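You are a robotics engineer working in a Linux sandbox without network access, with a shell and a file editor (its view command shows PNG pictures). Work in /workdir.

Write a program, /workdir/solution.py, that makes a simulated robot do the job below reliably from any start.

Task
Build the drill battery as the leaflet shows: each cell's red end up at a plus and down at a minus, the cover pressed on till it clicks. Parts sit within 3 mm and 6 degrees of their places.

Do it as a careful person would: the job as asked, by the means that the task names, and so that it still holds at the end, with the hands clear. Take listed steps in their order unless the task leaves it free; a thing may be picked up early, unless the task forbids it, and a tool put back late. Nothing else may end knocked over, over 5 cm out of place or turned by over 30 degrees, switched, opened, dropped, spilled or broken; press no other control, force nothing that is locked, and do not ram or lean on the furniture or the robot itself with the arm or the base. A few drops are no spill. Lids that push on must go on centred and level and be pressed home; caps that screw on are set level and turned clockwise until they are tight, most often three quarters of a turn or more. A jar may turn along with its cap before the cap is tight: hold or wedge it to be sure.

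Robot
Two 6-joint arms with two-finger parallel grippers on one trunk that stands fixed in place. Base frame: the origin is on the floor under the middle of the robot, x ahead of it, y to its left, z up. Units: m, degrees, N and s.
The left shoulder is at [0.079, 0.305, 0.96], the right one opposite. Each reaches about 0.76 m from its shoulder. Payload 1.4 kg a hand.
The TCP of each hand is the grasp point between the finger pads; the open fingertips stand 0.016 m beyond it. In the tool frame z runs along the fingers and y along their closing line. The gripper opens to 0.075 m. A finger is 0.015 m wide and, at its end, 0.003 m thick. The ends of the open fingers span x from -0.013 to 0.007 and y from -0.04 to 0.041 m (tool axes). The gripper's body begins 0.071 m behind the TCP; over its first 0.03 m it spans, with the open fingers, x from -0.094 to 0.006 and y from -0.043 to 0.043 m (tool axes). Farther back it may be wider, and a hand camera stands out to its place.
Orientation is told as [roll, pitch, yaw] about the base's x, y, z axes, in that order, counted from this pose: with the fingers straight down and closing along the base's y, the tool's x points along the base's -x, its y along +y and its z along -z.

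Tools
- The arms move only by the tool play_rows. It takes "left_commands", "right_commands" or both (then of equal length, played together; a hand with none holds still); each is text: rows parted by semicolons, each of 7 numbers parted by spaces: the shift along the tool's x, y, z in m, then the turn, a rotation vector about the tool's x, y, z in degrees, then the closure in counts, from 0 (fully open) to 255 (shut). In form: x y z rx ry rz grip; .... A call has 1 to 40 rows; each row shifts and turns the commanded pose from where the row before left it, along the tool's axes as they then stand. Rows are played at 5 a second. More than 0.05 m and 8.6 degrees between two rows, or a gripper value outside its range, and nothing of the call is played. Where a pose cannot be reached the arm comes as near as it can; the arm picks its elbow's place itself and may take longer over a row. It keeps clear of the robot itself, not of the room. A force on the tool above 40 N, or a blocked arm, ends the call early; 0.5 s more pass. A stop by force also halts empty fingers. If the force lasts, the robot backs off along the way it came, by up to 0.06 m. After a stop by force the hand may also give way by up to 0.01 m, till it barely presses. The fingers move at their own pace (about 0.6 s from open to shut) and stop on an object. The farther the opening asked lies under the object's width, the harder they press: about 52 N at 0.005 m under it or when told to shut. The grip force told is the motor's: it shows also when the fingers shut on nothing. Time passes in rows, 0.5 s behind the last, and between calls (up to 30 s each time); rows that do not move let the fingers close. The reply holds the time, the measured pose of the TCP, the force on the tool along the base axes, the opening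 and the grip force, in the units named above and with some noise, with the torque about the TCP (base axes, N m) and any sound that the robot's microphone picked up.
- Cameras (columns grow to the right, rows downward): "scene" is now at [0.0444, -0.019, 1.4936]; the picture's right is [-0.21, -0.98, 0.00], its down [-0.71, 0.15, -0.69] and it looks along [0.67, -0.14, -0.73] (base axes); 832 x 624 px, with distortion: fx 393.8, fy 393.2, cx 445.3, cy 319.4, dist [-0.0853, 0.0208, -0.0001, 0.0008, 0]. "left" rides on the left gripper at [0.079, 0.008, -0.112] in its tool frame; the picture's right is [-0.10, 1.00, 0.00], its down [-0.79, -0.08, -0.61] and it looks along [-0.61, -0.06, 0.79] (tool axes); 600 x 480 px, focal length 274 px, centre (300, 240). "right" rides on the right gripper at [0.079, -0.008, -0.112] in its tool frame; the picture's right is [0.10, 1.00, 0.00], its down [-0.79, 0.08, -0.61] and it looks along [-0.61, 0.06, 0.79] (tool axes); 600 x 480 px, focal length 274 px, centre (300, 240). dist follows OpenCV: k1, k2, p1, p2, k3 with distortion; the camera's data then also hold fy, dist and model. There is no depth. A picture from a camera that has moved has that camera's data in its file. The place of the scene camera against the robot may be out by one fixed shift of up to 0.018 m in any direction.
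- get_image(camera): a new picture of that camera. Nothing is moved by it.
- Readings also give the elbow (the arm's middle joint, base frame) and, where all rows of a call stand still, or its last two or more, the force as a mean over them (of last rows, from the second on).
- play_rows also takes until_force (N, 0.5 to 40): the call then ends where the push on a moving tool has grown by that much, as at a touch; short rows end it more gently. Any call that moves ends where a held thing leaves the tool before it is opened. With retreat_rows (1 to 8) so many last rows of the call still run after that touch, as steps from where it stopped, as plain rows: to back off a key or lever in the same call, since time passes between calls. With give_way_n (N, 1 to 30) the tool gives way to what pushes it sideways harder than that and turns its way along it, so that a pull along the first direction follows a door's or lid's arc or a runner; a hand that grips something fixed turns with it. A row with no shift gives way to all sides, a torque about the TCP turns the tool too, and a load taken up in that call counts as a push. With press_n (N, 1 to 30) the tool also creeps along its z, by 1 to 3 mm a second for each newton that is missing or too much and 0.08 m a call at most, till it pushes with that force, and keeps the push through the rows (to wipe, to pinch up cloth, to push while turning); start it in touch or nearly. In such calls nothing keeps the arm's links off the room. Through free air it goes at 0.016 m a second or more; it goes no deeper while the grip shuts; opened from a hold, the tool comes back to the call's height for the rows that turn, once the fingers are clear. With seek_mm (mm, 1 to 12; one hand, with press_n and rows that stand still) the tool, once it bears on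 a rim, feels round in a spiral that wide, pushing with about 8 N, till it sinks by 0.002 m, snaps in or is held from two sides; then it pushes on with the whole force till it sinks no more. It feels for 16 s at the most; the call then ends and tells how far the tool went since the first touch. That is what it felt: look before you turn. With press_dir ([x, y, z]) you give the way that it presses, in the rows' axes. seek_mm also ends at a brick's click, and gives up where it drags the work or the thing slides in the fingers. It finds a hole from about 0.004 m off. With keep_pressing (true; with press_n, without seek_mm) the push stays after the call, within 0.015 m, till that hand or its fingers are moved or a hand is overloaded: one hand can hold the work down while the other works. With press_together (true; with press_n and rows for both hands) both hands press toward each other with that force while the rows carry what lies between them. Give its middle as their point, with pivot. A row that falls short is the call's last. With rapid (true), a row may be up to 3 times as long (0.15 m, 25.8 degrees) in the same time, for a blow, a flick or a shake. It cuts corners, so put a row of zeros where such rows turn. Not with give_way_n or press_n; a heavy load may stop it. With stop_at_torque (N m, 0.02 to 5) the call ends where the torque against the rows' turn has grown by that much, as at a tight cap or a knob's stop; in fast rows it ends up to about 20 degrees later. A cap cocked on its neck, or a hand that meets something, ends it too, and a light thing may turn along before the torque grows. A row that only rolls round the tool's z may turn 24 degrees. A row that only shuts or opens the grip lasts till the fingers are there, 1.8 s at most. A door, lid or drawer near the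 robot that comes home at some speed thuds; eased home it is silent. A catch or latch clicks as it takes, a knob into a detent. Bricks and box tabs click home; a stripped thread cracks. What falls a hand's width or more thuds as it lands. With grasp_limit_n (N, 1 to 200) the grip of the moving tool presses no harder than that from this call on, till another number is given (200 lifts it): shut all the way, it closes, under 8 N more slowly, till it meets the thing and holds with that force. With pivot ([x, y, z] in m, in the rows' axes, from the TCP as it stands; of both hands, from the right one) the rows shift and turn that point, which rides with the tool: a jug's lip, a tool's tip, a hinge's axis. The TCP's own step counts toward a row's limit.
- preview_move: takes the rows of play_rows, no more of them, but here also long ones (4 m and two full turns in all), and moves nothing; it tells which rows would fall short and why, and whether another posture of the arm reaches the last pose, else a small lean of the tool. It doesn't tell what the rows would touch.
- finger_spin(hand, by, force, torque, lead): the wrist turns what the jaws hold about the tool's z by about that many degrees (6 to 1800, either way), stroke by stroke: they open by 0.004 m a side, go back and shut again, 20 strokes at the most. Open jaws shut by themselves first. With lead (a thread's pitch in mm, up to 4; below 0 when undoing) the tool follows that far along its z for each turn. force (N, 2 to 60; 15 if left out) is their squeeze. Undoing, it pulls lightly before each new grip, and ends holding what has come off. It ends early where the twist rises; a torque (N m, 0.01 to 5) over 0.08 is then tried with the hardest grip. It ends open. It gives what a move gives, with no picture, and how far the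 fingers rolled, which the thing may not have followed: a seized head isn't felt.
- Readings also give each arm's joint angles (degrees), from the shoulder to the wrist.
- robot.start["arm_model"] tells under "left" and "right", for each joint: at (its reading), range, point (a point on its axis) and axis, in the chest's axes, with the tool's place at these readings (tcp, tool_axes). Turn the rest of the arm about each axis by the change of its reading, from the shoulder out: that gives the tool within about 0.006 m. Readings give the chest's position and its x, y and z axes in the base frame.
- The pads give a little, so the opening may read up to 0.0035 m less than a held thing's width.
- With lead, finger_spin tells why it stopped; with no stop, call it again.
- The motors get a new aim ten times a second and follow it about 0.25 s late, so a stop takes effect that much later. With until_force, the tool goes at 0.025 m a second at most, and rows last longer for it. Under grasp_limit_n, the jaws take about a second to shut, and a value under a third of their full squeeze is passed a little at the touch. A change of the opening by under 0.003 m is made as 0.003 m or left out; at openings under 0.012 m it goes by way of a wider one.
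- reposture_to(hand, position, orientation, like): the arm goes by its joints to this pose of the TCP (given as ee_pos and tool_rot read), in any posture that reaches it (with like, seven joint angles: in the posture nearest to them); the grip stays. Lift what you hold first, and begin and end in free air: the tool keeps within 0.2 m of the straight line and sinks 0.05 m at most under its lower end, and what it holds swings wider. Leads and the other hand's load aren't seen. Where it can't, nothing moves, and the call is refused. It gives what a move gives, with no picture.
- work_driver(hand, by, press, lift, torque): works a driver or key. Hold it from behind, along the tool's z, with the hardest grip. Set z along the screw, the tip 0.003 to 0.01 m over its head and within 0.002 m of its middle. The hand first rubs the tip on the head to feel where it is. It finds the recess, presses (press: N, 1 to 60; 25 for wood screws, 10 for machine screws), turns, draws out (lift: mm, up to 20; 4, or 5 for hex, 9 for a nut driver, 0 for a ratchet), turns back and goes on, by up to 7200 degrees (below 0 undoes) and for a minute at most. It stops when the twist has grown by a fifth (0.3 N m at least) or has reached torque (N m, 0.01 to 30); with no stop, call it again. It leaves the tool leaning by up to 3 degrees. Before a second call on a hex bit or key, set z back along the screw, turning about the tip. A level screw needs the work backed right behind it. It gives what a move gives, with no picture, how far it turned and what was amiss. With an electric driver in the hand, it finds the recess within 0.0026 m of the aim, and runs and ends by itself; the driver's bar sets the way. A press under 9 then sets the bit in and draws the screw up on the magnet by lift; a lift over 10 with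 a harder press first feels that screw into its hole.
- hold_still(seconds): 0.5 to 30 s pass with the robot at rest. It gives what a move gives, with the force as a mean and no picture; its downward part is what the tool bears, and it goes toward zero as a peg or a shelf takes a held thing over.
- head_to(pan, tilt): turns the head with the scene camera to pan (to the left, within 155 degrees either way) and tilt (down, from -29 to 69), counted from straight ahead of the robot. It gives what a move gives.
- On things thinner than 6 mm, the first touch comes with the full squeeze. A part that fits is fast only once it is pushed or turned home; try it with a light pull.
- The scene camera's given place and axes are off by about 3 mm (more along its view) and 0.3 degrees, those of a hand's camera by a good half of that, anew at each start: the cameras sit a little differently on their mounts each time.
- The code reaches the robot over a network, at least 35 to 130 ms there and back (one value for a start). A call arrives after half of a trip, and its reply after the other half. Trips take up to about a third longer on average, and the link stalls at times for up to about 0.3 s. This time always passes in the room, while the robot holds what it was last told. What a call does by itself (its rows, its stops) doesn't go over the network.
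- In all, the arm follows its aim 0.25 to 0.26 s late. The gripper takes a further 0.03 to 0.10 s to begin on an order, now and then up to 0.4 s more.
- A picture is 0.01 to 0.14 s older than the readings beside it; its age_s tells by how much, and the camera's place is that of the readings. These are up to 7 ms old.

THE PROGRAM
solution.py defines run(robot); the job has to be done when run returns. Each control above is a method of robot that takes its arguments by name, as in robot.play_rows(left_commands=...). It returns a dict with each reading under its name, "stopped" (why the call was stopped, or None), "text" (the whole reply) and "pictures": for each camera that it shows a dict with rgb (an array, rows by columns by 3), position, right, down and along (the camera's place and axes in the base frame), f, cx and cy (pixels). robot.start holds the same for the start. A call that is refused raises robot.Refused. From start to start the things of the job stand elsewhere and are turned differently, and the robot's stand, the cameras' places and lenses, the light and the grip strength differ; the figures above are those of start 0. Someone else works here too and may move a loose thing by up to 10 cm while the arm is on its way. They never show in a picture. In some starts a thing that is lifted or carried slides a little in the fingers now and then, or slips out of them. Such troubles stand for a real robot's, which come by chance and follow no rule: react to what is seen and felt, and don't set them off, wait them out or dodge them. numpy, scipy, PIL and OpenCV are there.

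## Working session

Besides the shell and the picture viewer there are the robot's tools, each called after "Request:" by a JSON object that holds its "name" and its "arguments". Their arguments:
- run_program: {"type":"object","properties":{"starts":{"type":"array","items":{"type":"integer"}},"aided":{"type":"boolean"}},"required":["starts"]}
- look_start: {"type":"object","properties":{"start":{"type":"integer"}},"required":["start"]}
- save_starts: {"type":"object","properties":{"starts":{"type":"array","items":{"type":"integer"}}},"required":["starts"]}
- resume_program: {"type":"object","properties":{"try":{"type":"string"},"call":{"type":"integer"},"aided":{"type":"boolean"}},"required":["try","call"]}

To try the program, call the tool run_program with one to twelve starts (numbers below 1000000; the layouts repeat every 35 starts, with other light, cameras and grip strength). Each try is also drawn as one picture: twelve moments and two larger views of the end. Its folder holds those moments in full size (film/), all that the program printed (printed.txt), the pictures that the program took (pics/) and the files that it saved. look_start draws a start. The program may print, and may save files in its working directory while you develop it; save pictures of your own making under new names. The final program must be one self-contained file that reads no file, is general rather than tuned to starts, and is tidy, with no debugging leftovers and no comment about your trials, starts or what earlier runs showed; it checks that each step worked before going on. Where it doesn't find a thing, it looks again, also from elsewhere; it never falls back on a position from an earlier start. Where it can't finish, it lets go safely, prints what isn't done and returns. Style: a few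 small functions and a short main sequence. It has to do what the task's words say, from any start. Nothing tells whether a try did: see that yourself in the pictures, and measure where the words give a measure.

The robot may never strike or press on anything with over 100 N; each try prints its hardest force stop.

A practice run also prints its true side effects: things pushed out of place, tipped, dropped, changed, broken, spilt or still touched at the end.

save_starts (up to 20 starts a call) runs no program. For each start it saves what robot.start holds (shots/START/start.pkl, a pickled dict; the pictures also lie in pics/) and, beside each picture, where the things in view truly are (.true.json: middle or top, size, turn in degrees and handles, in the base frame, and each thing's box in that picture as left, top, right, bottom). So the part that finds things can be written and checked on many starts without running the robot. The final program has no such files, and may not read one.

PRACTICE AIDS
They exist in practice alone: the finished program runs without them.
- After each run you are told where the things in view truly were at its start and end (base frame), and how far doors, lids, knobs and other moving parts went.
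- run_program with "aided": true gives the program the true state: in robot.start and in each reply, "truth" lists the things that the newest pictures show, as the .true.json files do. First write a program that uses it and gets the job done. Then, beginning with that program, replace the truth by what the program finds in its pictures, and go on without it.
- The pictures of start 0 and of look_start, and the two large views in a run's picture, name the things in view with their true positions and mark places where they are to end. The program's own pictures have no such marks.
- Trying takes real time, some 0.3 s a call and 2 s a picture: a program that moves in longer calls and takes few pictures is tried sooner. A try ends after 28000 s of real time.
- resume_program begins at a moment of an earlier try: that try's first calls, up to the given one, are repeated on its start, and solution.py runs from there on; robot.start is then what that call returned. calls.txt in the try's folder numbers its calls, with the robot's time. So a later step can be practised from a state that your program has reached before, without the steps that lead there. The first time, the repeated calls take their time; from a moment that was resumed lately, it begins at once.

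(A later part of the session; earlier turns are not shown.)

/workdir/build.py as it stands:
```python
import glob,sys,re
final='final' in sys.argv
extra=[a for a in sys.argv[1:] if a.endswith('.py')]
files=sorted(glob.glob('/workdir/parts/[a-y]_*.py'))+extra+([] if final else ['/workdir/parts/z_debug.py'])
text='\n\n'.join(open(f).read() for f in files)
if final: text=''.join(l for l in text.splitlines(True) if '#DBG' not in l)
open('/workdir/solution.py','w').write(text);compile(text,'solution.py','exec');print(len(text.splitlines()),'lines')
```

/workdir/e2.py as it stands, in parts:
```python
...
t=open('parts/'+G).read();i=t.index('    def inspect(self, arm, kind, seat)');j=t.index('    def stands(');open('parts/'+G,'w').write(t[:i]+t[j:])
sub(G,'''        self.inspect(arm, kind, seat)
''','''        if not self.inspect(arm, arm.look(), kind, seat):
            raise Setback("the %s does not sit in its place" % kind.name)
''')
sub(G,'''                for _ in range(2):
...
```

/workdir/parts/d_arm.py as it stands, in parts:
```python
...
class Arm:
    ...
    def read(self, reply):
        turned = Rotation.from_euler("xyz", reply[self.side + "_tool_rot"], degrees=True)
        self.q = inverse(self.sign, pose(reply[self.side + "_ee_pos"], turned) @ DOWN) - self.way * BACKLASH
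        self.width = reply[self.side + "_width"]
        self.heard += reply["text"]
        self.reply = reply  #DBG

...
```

View /workdir/v/a.png

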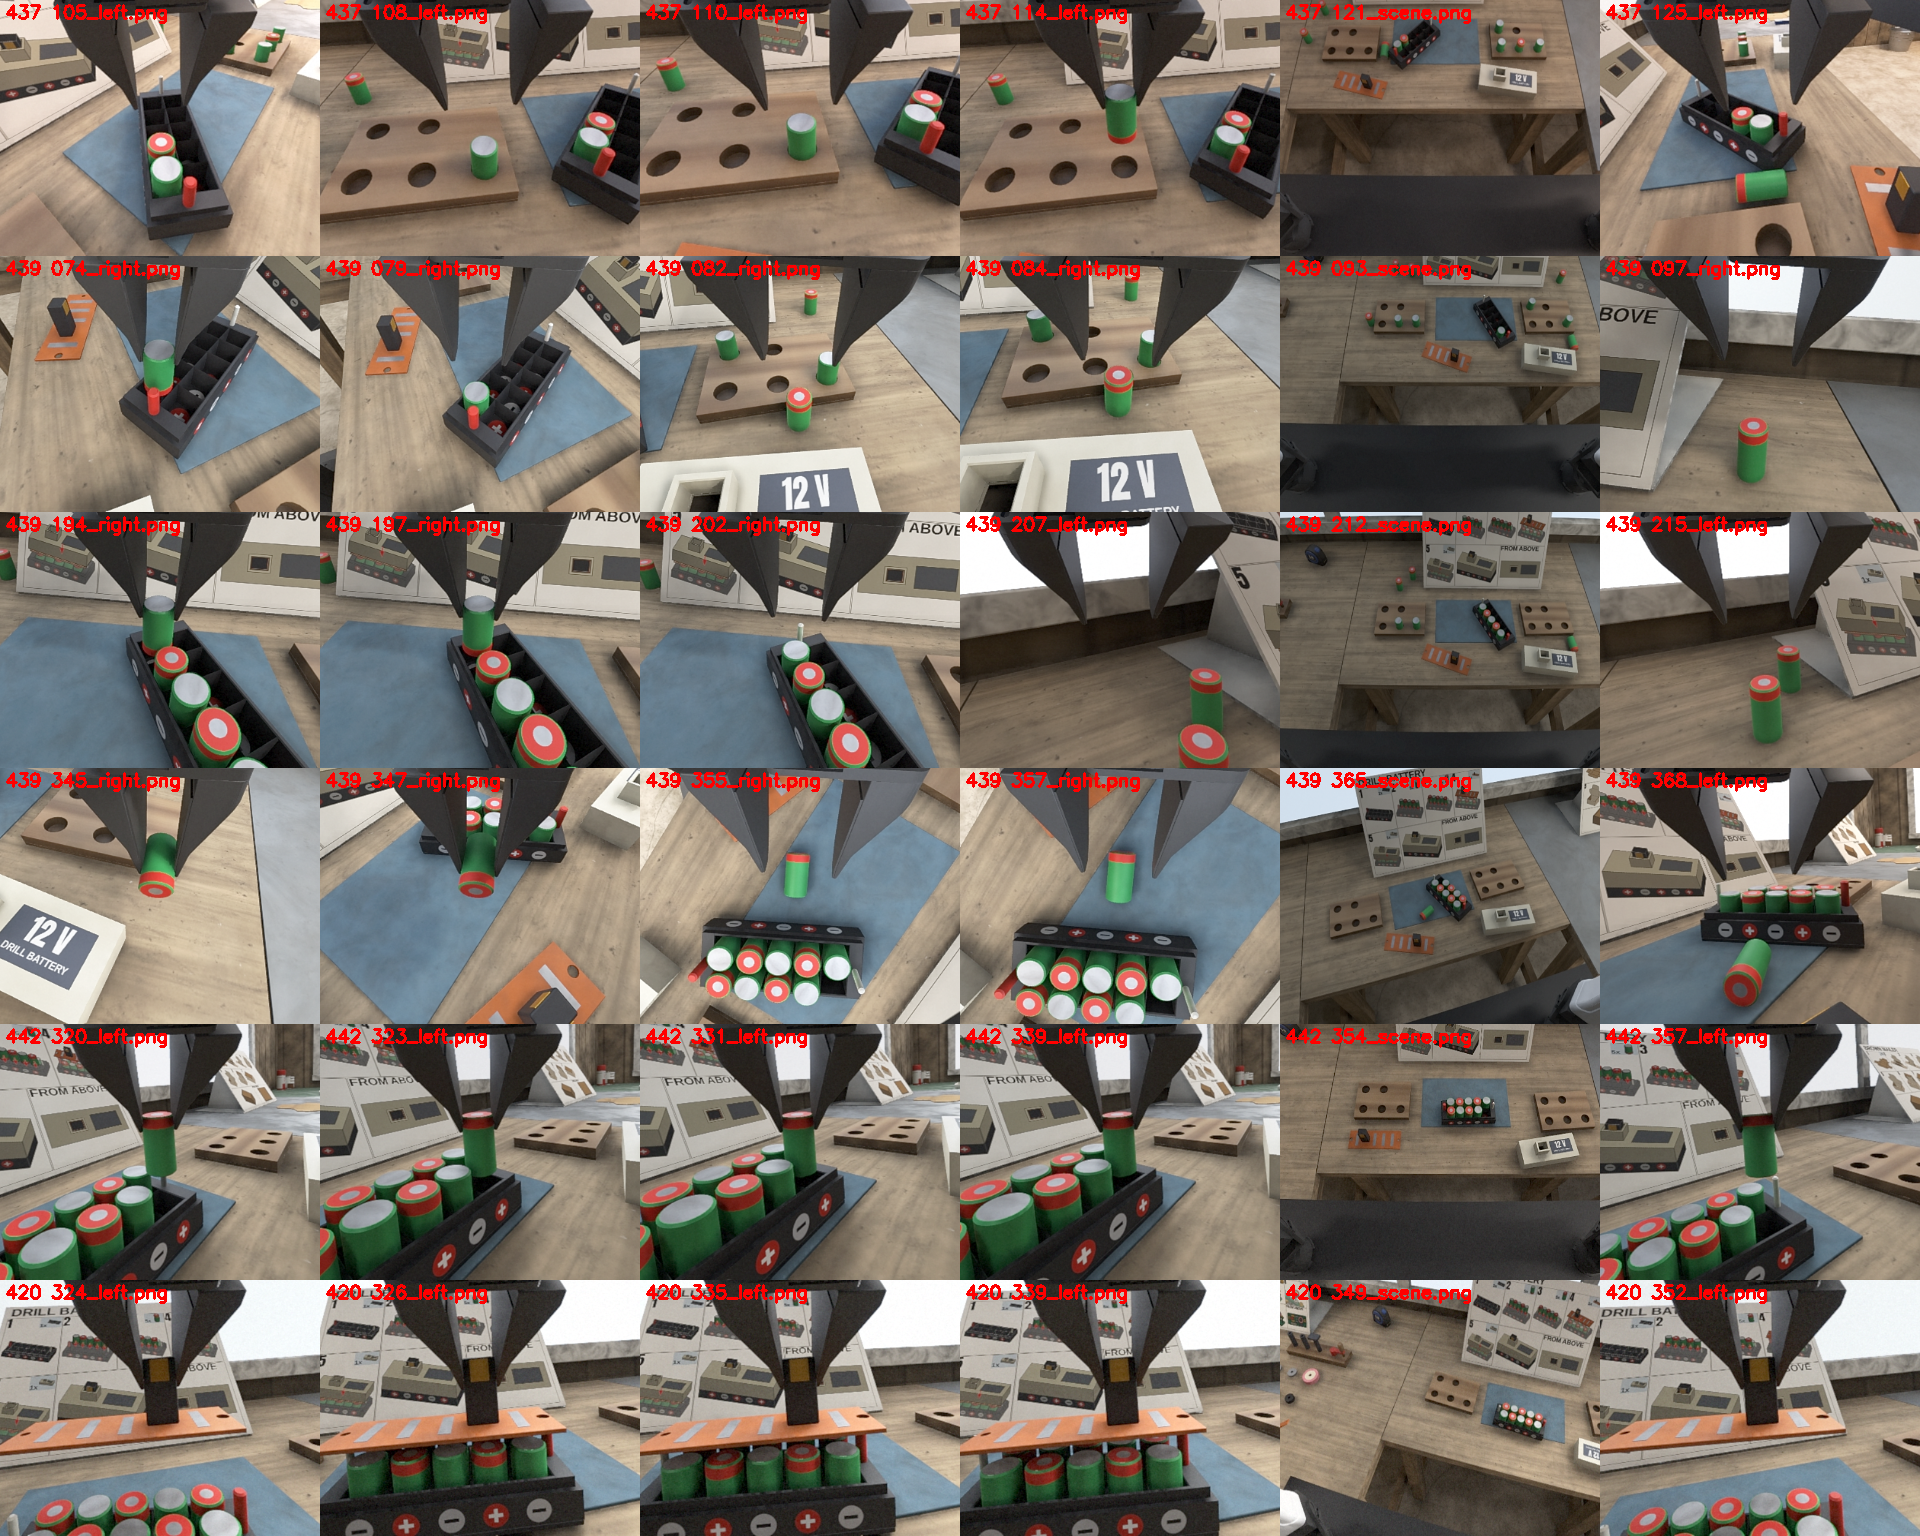

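View /workdir/v/b.png

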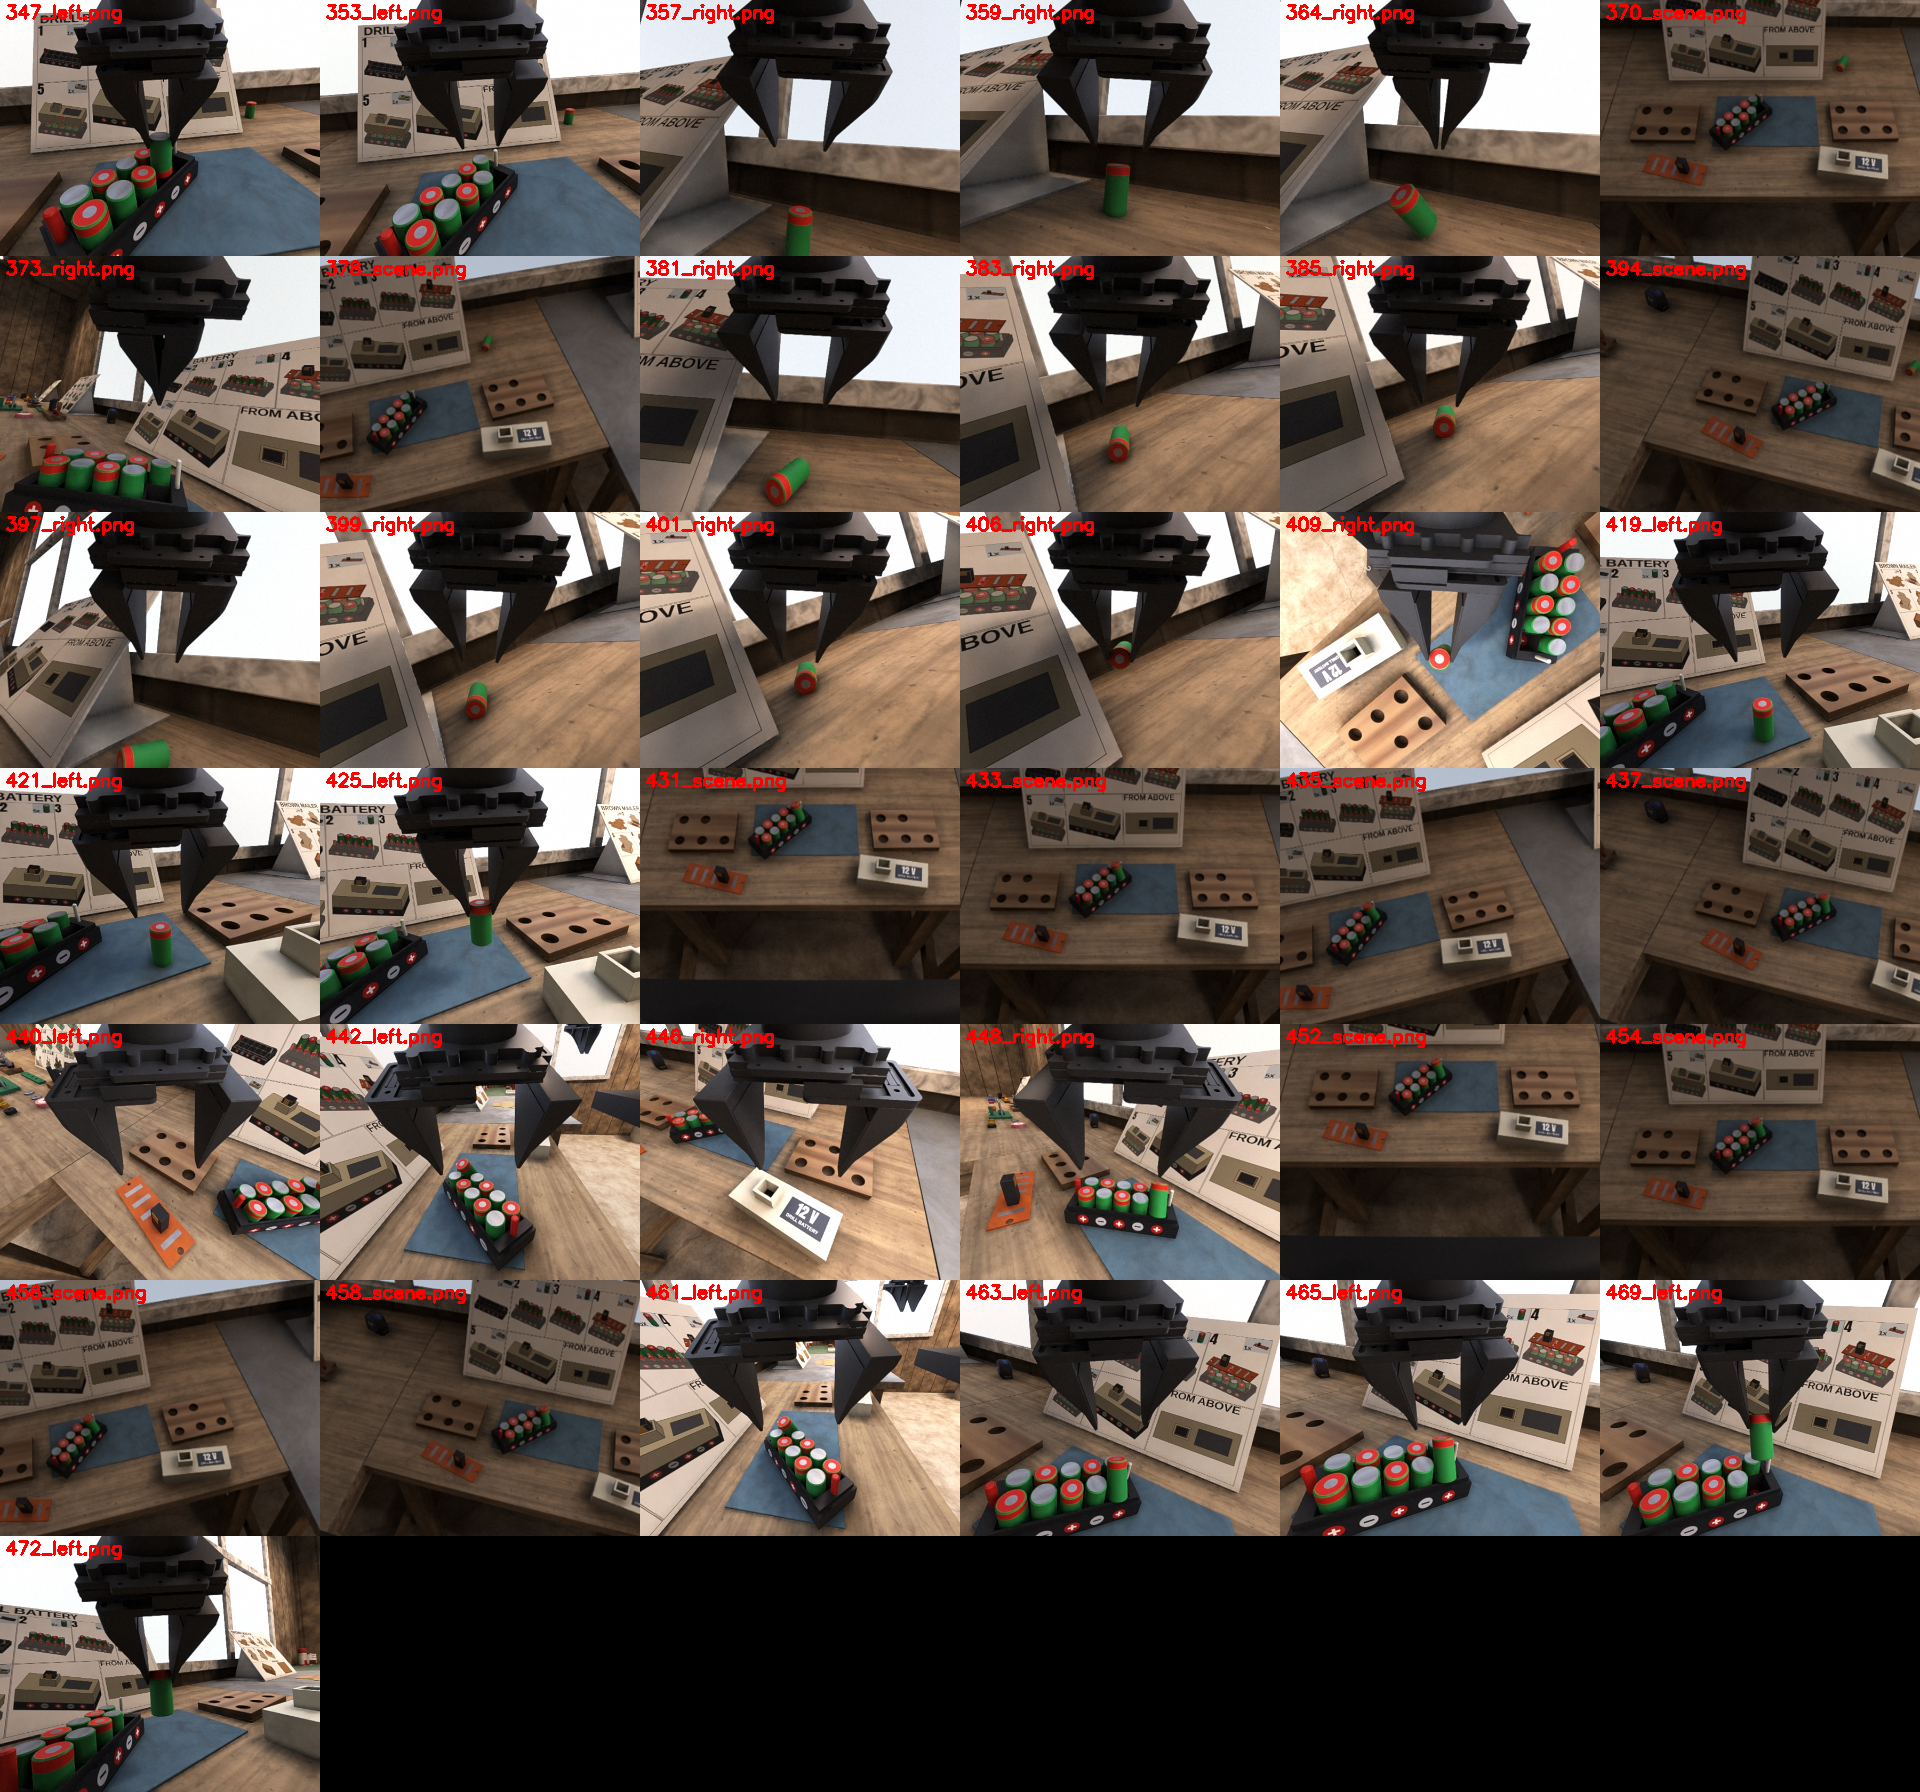

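```bash
cd /workdir && python - <<'E'
import re
for run in ('043_start439','041_start402'):
    L=open('runs/%s/calls.txt'%run).read().splitlines()
    H=[i for i,l in enumerate(L) if 'head_to' in l]
    for h in H[3:4]+(H[5:6] if '439' in run else []):
        print(run,' | '.join(L[h-9:h+1]))
E
cat > solution.py <<'E'
def run(robot):
    s=robot.start
    print(s["stopped"]); print([l for l in s["text"].split("\n") if "joint" not in l and "elbow" not in l and "chest" not in l])
    print([ (t['name'],t['centre']) for t in s.get('truth') or [] if 'cell' in t['name']])
E
```

```text
043_start439 64 137.6 s get_image | 65 139.2 s play_rows | 66 139.3 s get_image | 67 141.1 s play_rows | 68 142.2 s play_rows | 69 144.5 s play_rows | 70 145.3 s reposture_to | 71 146.8 s play_rows | 72 150.6 s play_rows | 73 151.9 s head_to
043_start439 313 574.0 s play_rows | 314 574.2 s get_image | 315 576.0 s play_rows | 316 576.2 s get_image | 317 578.2 s play_rows | 318 579.1 s reposture_to | 319 581.4 s play_rows | 320 590.0 s play_rows | 321 590.9 s play_rows | 322 592.2 s head_to
041_start402 122 201.5 s play_rows | 123 201.5 s get_image | 124 203.3 s play_rows | 125 204.2 s play_rows | 126 205.2 s play_rows | 127 207.6 s play_rows | 128 208.3 s reposture_to | 129 209.7 s play_rows | 130 214.0 s play_rows | 131 215.2 s head_to
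```

Request:
{"name": "resume_program", "arguments": {"try": "041_start402", "call": 302}}

```text
start 402: the program ran to its end; ended at 514 s after 0 calls; force stops 0; side effects: none; picture: runs/044_start402/film.png
truly, at the start (base frame, m): battery case middle [0.537, 0.025, 0.771], turned -164.0 degrees; battery cell middle [0.398, 0.379, 0.761], turned 107.0 degrees; battery cell middle [0.515, 0.285, 0.765], turned 90.0 degrees; battery cell middle [0.559, 0.425, 0.761], turned 179.0 degrees; battery cell middle [0.657, 0.39, 0.761], turned 35.0 degrees; battery cell middle [0.519, -0.154, 0.765], turned 90.0 degrees; battery cell middle [0.519, -0.209, 0.765], turned 90.0 degrees; battery cell middle [0.519, -0.264, 0.765], turned 90.0 degrees; battery cell middle [0.579, -0.154, 0.765], turned 90.0 degrees; battery cell middle [0.778, -0.197, 0.761], turned -113.0 degrees; link board middle [0.42, 0.246, 0.765], turned 77.0 degrees; battery cover middle [0.418, -0.164, 0.77], turned -99.0 degrees; punch box middle [0.33, -0.54, 0.748], turned -4.0 degrees; brown mailer left inner wall middle [0.348, -0.642, 0.741], turned to -0.0 degrees (shut 90.0, open 0.0); brown mailer left wall top middle [0.348, -0.674, 0.741], turned to -0.0 degrees (shut 90.0, open 0.0); brown mailer left front ear middle [0.273, -0.719, 0.741], turned to -0.0 degrees (shut 90.0, open 0.0)
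truly, at the end (base frame, m): battery case middle [0.535, 0.092, 0.771], turned -44.0 degrees; battery cell middle [0.526, 0.118, 0.768], turned 52.0 degrees; battery cell middle [0.509, 0.136, 0.768], turned 77.0 degrees; battery cell middle [0.545, 0.101, 0.768], turned 43.0 degrees; battery cell middle [0.562, 0.084, 0.768], turned 76.0 degrees; battery cell middle [0.527, 0.083, 0.768], turned -70.0 degrees; battery cell middle [0.58, 0.066, 0.768], turned 59.0 degrees; battery cell middle [0.491, 0.118, 0.768], turned 169.0 degrees; battery cell middle [0.544, 0.066, 0.768], turned 90.0 degrees; battery cell middle [0.509, 0.1, 0.768], turned 71.0 degrees; battery cell middle [0.826, -0.202, 0.761], turned 140.0 degrees; link board middle [0.42, 0.246, 0.765], turned 77.0 degrees; battery cover middle [0.418, -0.164, 0.77], turned -99.0 degrees; cell block middle [0.547, -0.208, 0.748], turned -89.0 degrees; leaflet middle [0.779, 0.093, 0.873], turned -90.0 degrees
truly, parts that move: brown mailer left inner wall turns from 90 (shut) to 0 (open) degrees: -0 at the start, -0 to -0 on the way, -0 at the end; brown mailer left wall top turns from 90 (shut) to 0 (open) degrees: -0 at the start, -0 to -0 on the way, -0 at the end; brown mailer left front ear turns from 90 (shut) to 0 (open) degrees: -0 at the start, -0 to -0 on the way, -0 at the end
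None
['clock: 514.0', 'left_ee_pos: [0.2142, 0.4864, 1.0024]', 'left_tool_rot: [0.1, -9.5, 50.7]', 'left_contact_force: [3.5, 3.5, 1.2]', 'left_wrist_torque: [0.05, -0.08, -0.09]', 'left_width: 0.0318', 'left_finger_force: 0.1', 'right_ee_pos: [0.761, -0.2023, 0.7871]', 'right_tool_rot: [1.9, -61.3, 14.0]', 'right_contact_force: [-2.2, -0.3, 0.9]', 'right_wrist_torque: [-0.01, 0.03, 0.04]', 'right_width: 0.0455', 'right_finger_force: 0.1', 'head pan, tilt: [0.0, 63.9]']
[]
```

Request:
{"name": "resume_program", "arguments": {"try": "041_start410", "call": 274}}

```text
start 410: the program ran to its end; ended at 446 s after 0 calls; force stops 0; side effects: none; picture: runs/045_start410/film.png
truly, at the start (base frame, m): battery case middle [0.461, 0.015, 0.77], turned 37.0 degrees; battery cell middle [0.592, 0.395, 0.761], turned 179.0 degrees; battery cell middle [0.525, 0.28, 0.765], turned 90.0 degrees; battery cell middle [0.525, 0.225, 0.765], turned 90.0 degrees; battery cell middle [0.675, 0.309, 0.761], turned 7.0 degrees; battery cell middle [0.651, 0.216, 0.761], turned -134.0 degrees; battery cell middle [0.505, -0.191, 0.765], turned 97.0 degrees; battery cell middle [0.512, -0.245, 0.765], turned 97.0 degrees; battery cell middle [0.519, -0.3, 0.765], turned 97.0 degrees; battery cell middle [0.565, -0.183, 0.765], turned 97.0 degrees; battery cell middle [0.704, -0.214, 0.761], turned 20.0 degrees; link board middle [0.433, 0.264, 0.765], turned -89.0 degrees; battery cover middle [0.415, -0.155, 0.77], turned -87.0 degrees; punch box middle [0.33, -0.54, 0.748], turned -4.0 degrees; brown mailer left inner wall middle [0.348, -0.642, 0.741], turned to -0.0 degrees (shut 90.0, open 0.0); brown mailer left wall top middle [0.348, -0.674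, 0.741], turned to -0.0 degrees (shut 90.0, open 0.0)
truly, at the end (base frame, m): battery case middle [0.513, 0.043, 0.771], turned -90.0 degrees; battery cell middle [0.525, 0.067, 0.768], turned 90.0 degrees; battery cell middle [0.525, 0.093, 0.768], turned 32.0 degrees; battery cell middle [0.525, 0.043, 0.768], turned 27.0 degrees; battery cell middle [0.5, 0.042, 0.768], turned -38.0 degrees; battery cell middle [0.525, 0.018, 0.768], turned 148.0 degrees; battery cell middle [0.525, -0.007, 0.768], turned 161.0 degrees; battery cell middle [0.5, 0.093, 0.768], turned 143.0 degrees; battery cell middle [0.5, 0.068, 0.768], turned 130.0 degrees; battery cell middle [0.501, 0.018, 0.768], turned 129.0 degrees; battery cell middle [0.808, -0.246, 0.751], turned 136.0 degrees; link board middle [0.433, 0.264, 0.765], turned -89.0 degrees; battery cover middle [0.415, -0.155, 0.77], turned -87.0 degrees; cell block middle [0.541, -0.242, 0.748], turned -82.0 degrees; leaflet middle [0.784, 0.035, 0.873], turned -90.0 degrees
truly, parts that move: brown mailer left inner wall turns from 90 (shut) to 0 (open) degrees: -0 at the start, -0 to -0 on the way, -0 at the end; brown mailer left wall top turns from 90 (shut) to 0 (open) degrees: -0 at the start, -0 to -0 on the way, -0 at the end
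None
['clock: 446.2', 'left_ee_pos: [0.2141, 0.4873, 1.0033]', 'left_tool_rot: [0.3, -9.4, 50.8]', 'left_contact_force: [1.5, 3.2, 0.1]', 'left_wrist_torque: [0.02, -0.09, -0.08]', 'left_width: 0.0319', 'left_finger_force: 0.0', 'right_ee_pos: [0.6957, -0.2221, 0.7887]', 'right_tool_rot: [-5.3, -50.0, 48.6]', 'right_contact_force: [3.7, 0.8, 1.3]', 'right_wrist_torque: [-0.02, 0.12, 0.01]', 'right_width: 0.0455', 'right_finger_force: 0.0', 'head pan, tilt: [15.1, 52.0]']
[]
```

```bash
cd /workdir && cat > solution.py <<'E'
def run(robot):
    s=robot.start
    side="right" if s["right_finger_force"]>s["left_finger_force"] else "left"
    print(side,s[side+"_ee_pos"],s[side+"_tool_rot"],s[side+"_width"],s[side+"_finger_force"],s[side+"_contact_force"])
    r=robot.get_image(camera=side)
    print([ (t['name'],t['centre']) for t in r.get('truth') or [] if 'cell' in t['name']])
E
```

```text
(no output)
```

Request:
{"name": "resume_program", "arguments": {"try": "043_start439", "call": 68, "aided": true}}

```text
start 439: the program ran to its end; ended at 142 s after 1 calls; force stops 0; side effects: bp cell6 is still touched; picture: runs/046_start439/film.png
truly, at the start (base frame, m): battery case middle [0.541, -0.088, 0.771], turned 78.0 degrees; battery cell middle [0.486, 0.224, 0.761], turned -56.0 degrees; battery cell middle [0.475, 0.13, 0.765], turned 90.0 degrees; battery cell middle [0.475, 0.075, 0.765], turned 90.0 degrees; battery cell middle [0.685, 0.156, 0.761], turned 39.0 degrees; battery cell middle [0.67, 0.101, 0.761], turned -108.0 degrees; battery cell middle [0.477, -0.297, 0.765], turned 91.0 degrees; battery cell middle [0.438, -0.369, 0.761], turned 146.0 degrees; battery cell middle [0.479, -0.407, 0.765], turned 91.0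 degrees; battery cell middle [0.537, -0.296, 0.765], turned 91.0 degrees; link board middle [0.379, -0.021, 0.765], turned 71.0 degrees; battery cover middle [0.367, -0.328, 0.77], turned -95.0 degrees; small grindstone middle [0.44, 0.625, 0.748], turned -90.0 degrees; cell block middle [0.508, -0.352, 0.748], turned -89.0 degrees; tool rest middle [0.54, 0.642, 0.786], turned -90.0 degrees; cell block middle [0.505, 0.13, 0.748], turned -90.0 degrees
truly, at the end (base frame, m): battery case middle [0.484, -0.172, 0.771], turned 28.0 degrees; battery cell middle [0.486, 0.224, 0.761], turned -56.0 degrees; battery cell middle [0.475, 0.13, 0.765], turned 90.0 degrees; battery cell middle [0.475, 0.075, 0.765], turned 90.0 degrees; battery cell middle [0.685, 0.156, 0.761], turned 39.0 degrees; battery cell middle [0.67, 0.101, 0.761], turned -108.0 degrees; battery cell middle [0.435, -0.185, 0.768], turned 156.0 degrees; battery cell middle [0.438, -0.369, 0.761], turned 146.0 degrees; battery cell middle [0.479, -0.407, 0.765], turned 91.0 degrees; battery cell middle [0.537, -0.296, 0.765], turned 91.0 degrees; battery cell middle [0.651, -0.426, 0.761], turned -126.0 degrees; link board middle [0.379, -0.021, 0.765], turned 71.0 degrees; battery cover middle [0.367, -0.328, 0.77], turned -95.0 degrees; cell block middle [0.508, -0.352, 0.748], turned -89.0 degrees; leaflet middle [0.72, -0.152, 0.873], turned -90.0 degrees; small grindstone middle [0.44, 0.625, 0.748], turned -90.0 degrees
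truly, parts that move: brown mailer left inner wall turns from 90 (shut) to 0 (open) degrees: -0 at the start, -0 to -0 on the way, -0 at the end
right [0.4356, -0.3677, 0.787] [-1.4, -13.3, -12.8] 0.021 50.7 [-1.2, -0.1, 1.2]
[('battery cell', [0.486, 0.224, 0.761]), ('battery cell', [0.475, 0.13, 0.765]), ('battery cell', [0.475, 0.075, 0.765]), ('battery cell', [0.685, 0.156, 0.761]), ('battery cell', [0.67, 0.101, 0.761]), ('battery cell', [0.435, -0.185, 0.768]), ('battery cell', [0.438, -0.369, 0.761]), ('battery cell', [0.479, -0.407, 0.765]), ('battery cell', [0.537, -0.296, 0.765]), ('battery cell', [0.651, -0.426, 0.761]), ('cell block', [0.508, -0.352, 0.748])]
```

Request:
{"name": "resume_program", "arguments": {"try": "041_start402", "call": 126, "aided": true}}

```text
start 402: the program ran to its end; ended at 205 s after 1 calls; force stops 0; side effects: bp cell3 is still touched; picture: runs/047_start402/film.png
truly, at the start (base frame, m): battery case middle [0.537, 0.025, 0.771], turned -164.0 degrees; battery cell middle [0.398, 0.379, 0.761], turned 107.0 degrees; battery cell middle [0.515, 0.285, 0.765], turned 90.0 degrees; battery cell middle [0.559, 0.425, 0.761], turned 179.0 degrees; battery cell middle [0.657, 0.39, 0.761], turned 35.0 degrees; battery cell middle [0.519, -0.154, 0.765], turned 90.0 degrees; battery cell middle [0.519, -0.209, 0.765], turned 90.0 degrees; battery cell middle [0.519, -0.264, 0.765], turned 90.0 degrees; battery cell middle [0.579, -0.154, 0.765], turned 90.0 degrees; battery cell middle [0.778, -0.197, 0.761], turned -113.0 degrees; link board middle [0.42, 0.246, 0.765], turned 77.0 degrees; battery cover middle [0.418, -0.164, 0.77], turned -99.0 degrees; punch box middle [0.33, -0.54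, 0.748], turned -4.0 degrees; brown mailer left inner wall middle [0.348, -0.642, 0.741], turned to -0.0 degrees (shut 90.0, open 0.0); brown mailer left wall top middle [0.348, -0.674, 0.741], turned to -0.0 degrees (shut 90.0, open 0.0); brown mailer left front ear middle [0.273, -0.719, 0.741], turned to -0.0 degrees (shut 90.0, open 0.0)
truly, at the end (base frame, m): battery case middle [0.533, 0.091, 0.771], turned -43.0 degrees; battery cell middle [0.523, 0.118, 0.768], turned 54.0 degrees; battery cell middle [0.506, 0.134, 0.768], turned 78.0 degrees; battery cell middle [0.542, 0.1, 0.768], turned 44.0 degrees; battery cell middle [0.559, 0.425, 0.762], turned 179.0 degrees; battery cell middle [0.657, 0.39, 0.761], turned 35.0 degrees; battery cell middle [0.519, -0.154, 0.765], turned 90.0 degrees; battery cell middle [0.519, -0.209, 0.765], turned 90.0 degrees; battery cell middle [0.519, -0.264, 0.765], turned 90.0 degrees; battery cell middle [0.579, -0.154, 0.765], turned 90.0 degrees; battery cell middle [0.778, -0.197, 0.761], turned -113.0 degrees; link board middle [0.42, 0.246, 0.765], turned 77.0 degrees; battery cover middle [0.418, -0.164, 0.77], turned -99.0 degrees; cell block middle [0.544, 0.285, 0.748], turned -90.0 degrees; punch box middle [0.33, -0.54, 0.748], turned -4.0 degrees; tape measure middle [0.8, 0.63, 0.773], turned -110.0 degrees
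truly, parts that move: brown mailer left inner wall turns from 90 (shut) to 0 (open) degrees: -0 at the start, -0 to -0 on the way, -0 at the end; brown mailer left wall top turns from 90 (shut) to 0 (open) degrees: -0 at the start, -0 to -0 on the way, -0 at the end; brown mailer left front ear turns from 90 (shut) to 0 (open) degrees: -0 at the start, -0 to -0 on the way, -0 at the end
left [0.5578, 0.4265, 0.7864] [-2.5, -24.1, 16.3] 0.0211 51.5 [-4.6, -0.8, 0.6]
[('battery cell', [0.523, 0.118, 0.768]), ('battery cell', [0.506, 0.134, 0.768]), ('battery cell', [0.559, 0.425, 0.762]), ('battery cell', [0.657, 0.39, 0.761]), ('battery cell', [0.519, -0.154, 0.765]), ('battery cell', [0.519, -0.209, 0.765]), ('battery cell', [0.519, -0.264, 0.765]), ('battery cell', [0.579, -0.154, 0.765]), ('battery cell', [0.778, -0.197, 0.761]), ('cell block', [0.544, 0.285, 0.748])]
```

```bash
cd /workdir && cp old/v30/solution_final.py solution.py && python - <<'E'
import cv2,glob,numpy as np
ims=[]
for d in ('046_start439','047_start402'):
    f=sorted(glob.glob('runs/%s/pics/*.png'%d))[-1];print(f)
    ims.append(cv2.resize((255*(cv2.imread(f)[::-1,::-1][180:420,180:420]/255)**0.7).astype(np.uint8),None,fx=3,fy=3,interpolation=cv2.INTER_CUBIC))
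cv2.imwrite('v/a.png',np.hstack(ims))
E
```

```text
runs/046_start439/pics/088_right.png
runs/047_start402/pics/153_left.png
```

View /workdir/v/a.png

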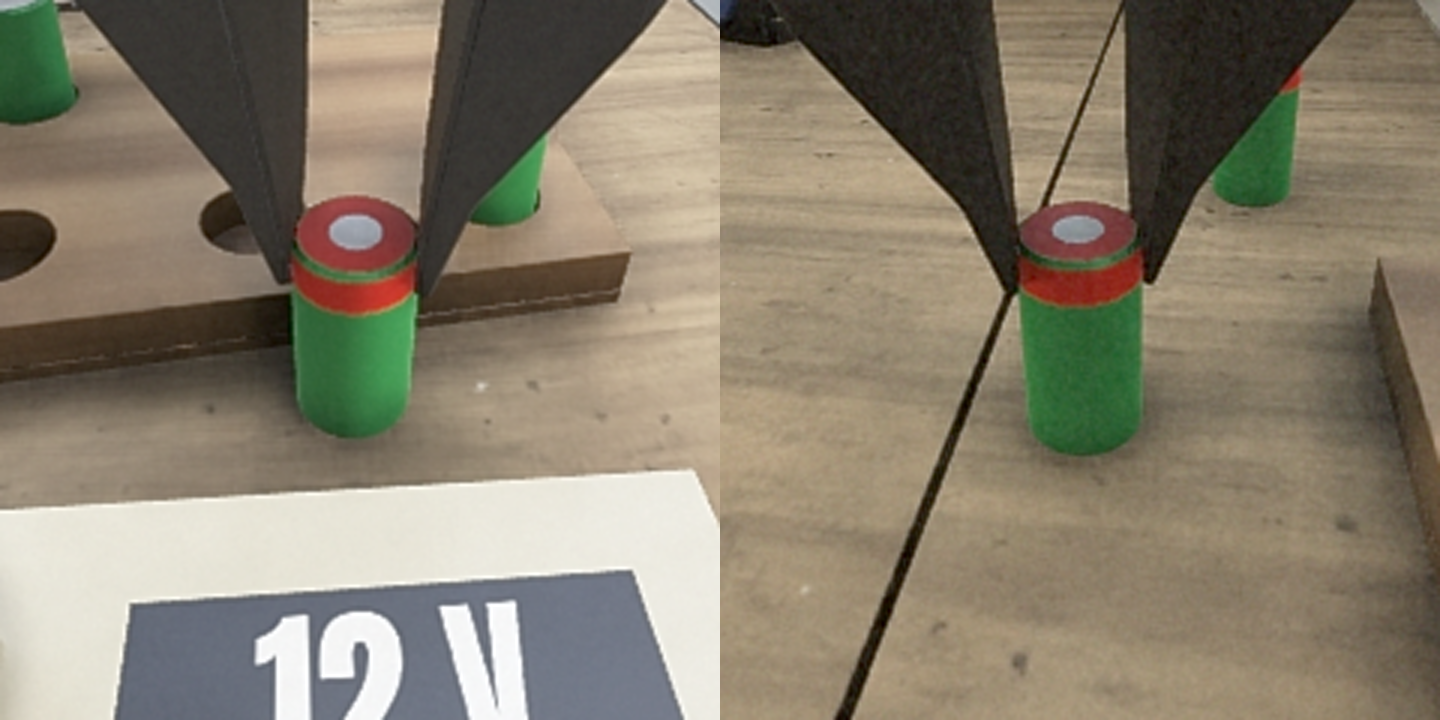

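```bash
cd /workdir && python build.py final && cmp solution.py old/v30/solution_final.py && echo same
```

```text
1505 lines
same
```

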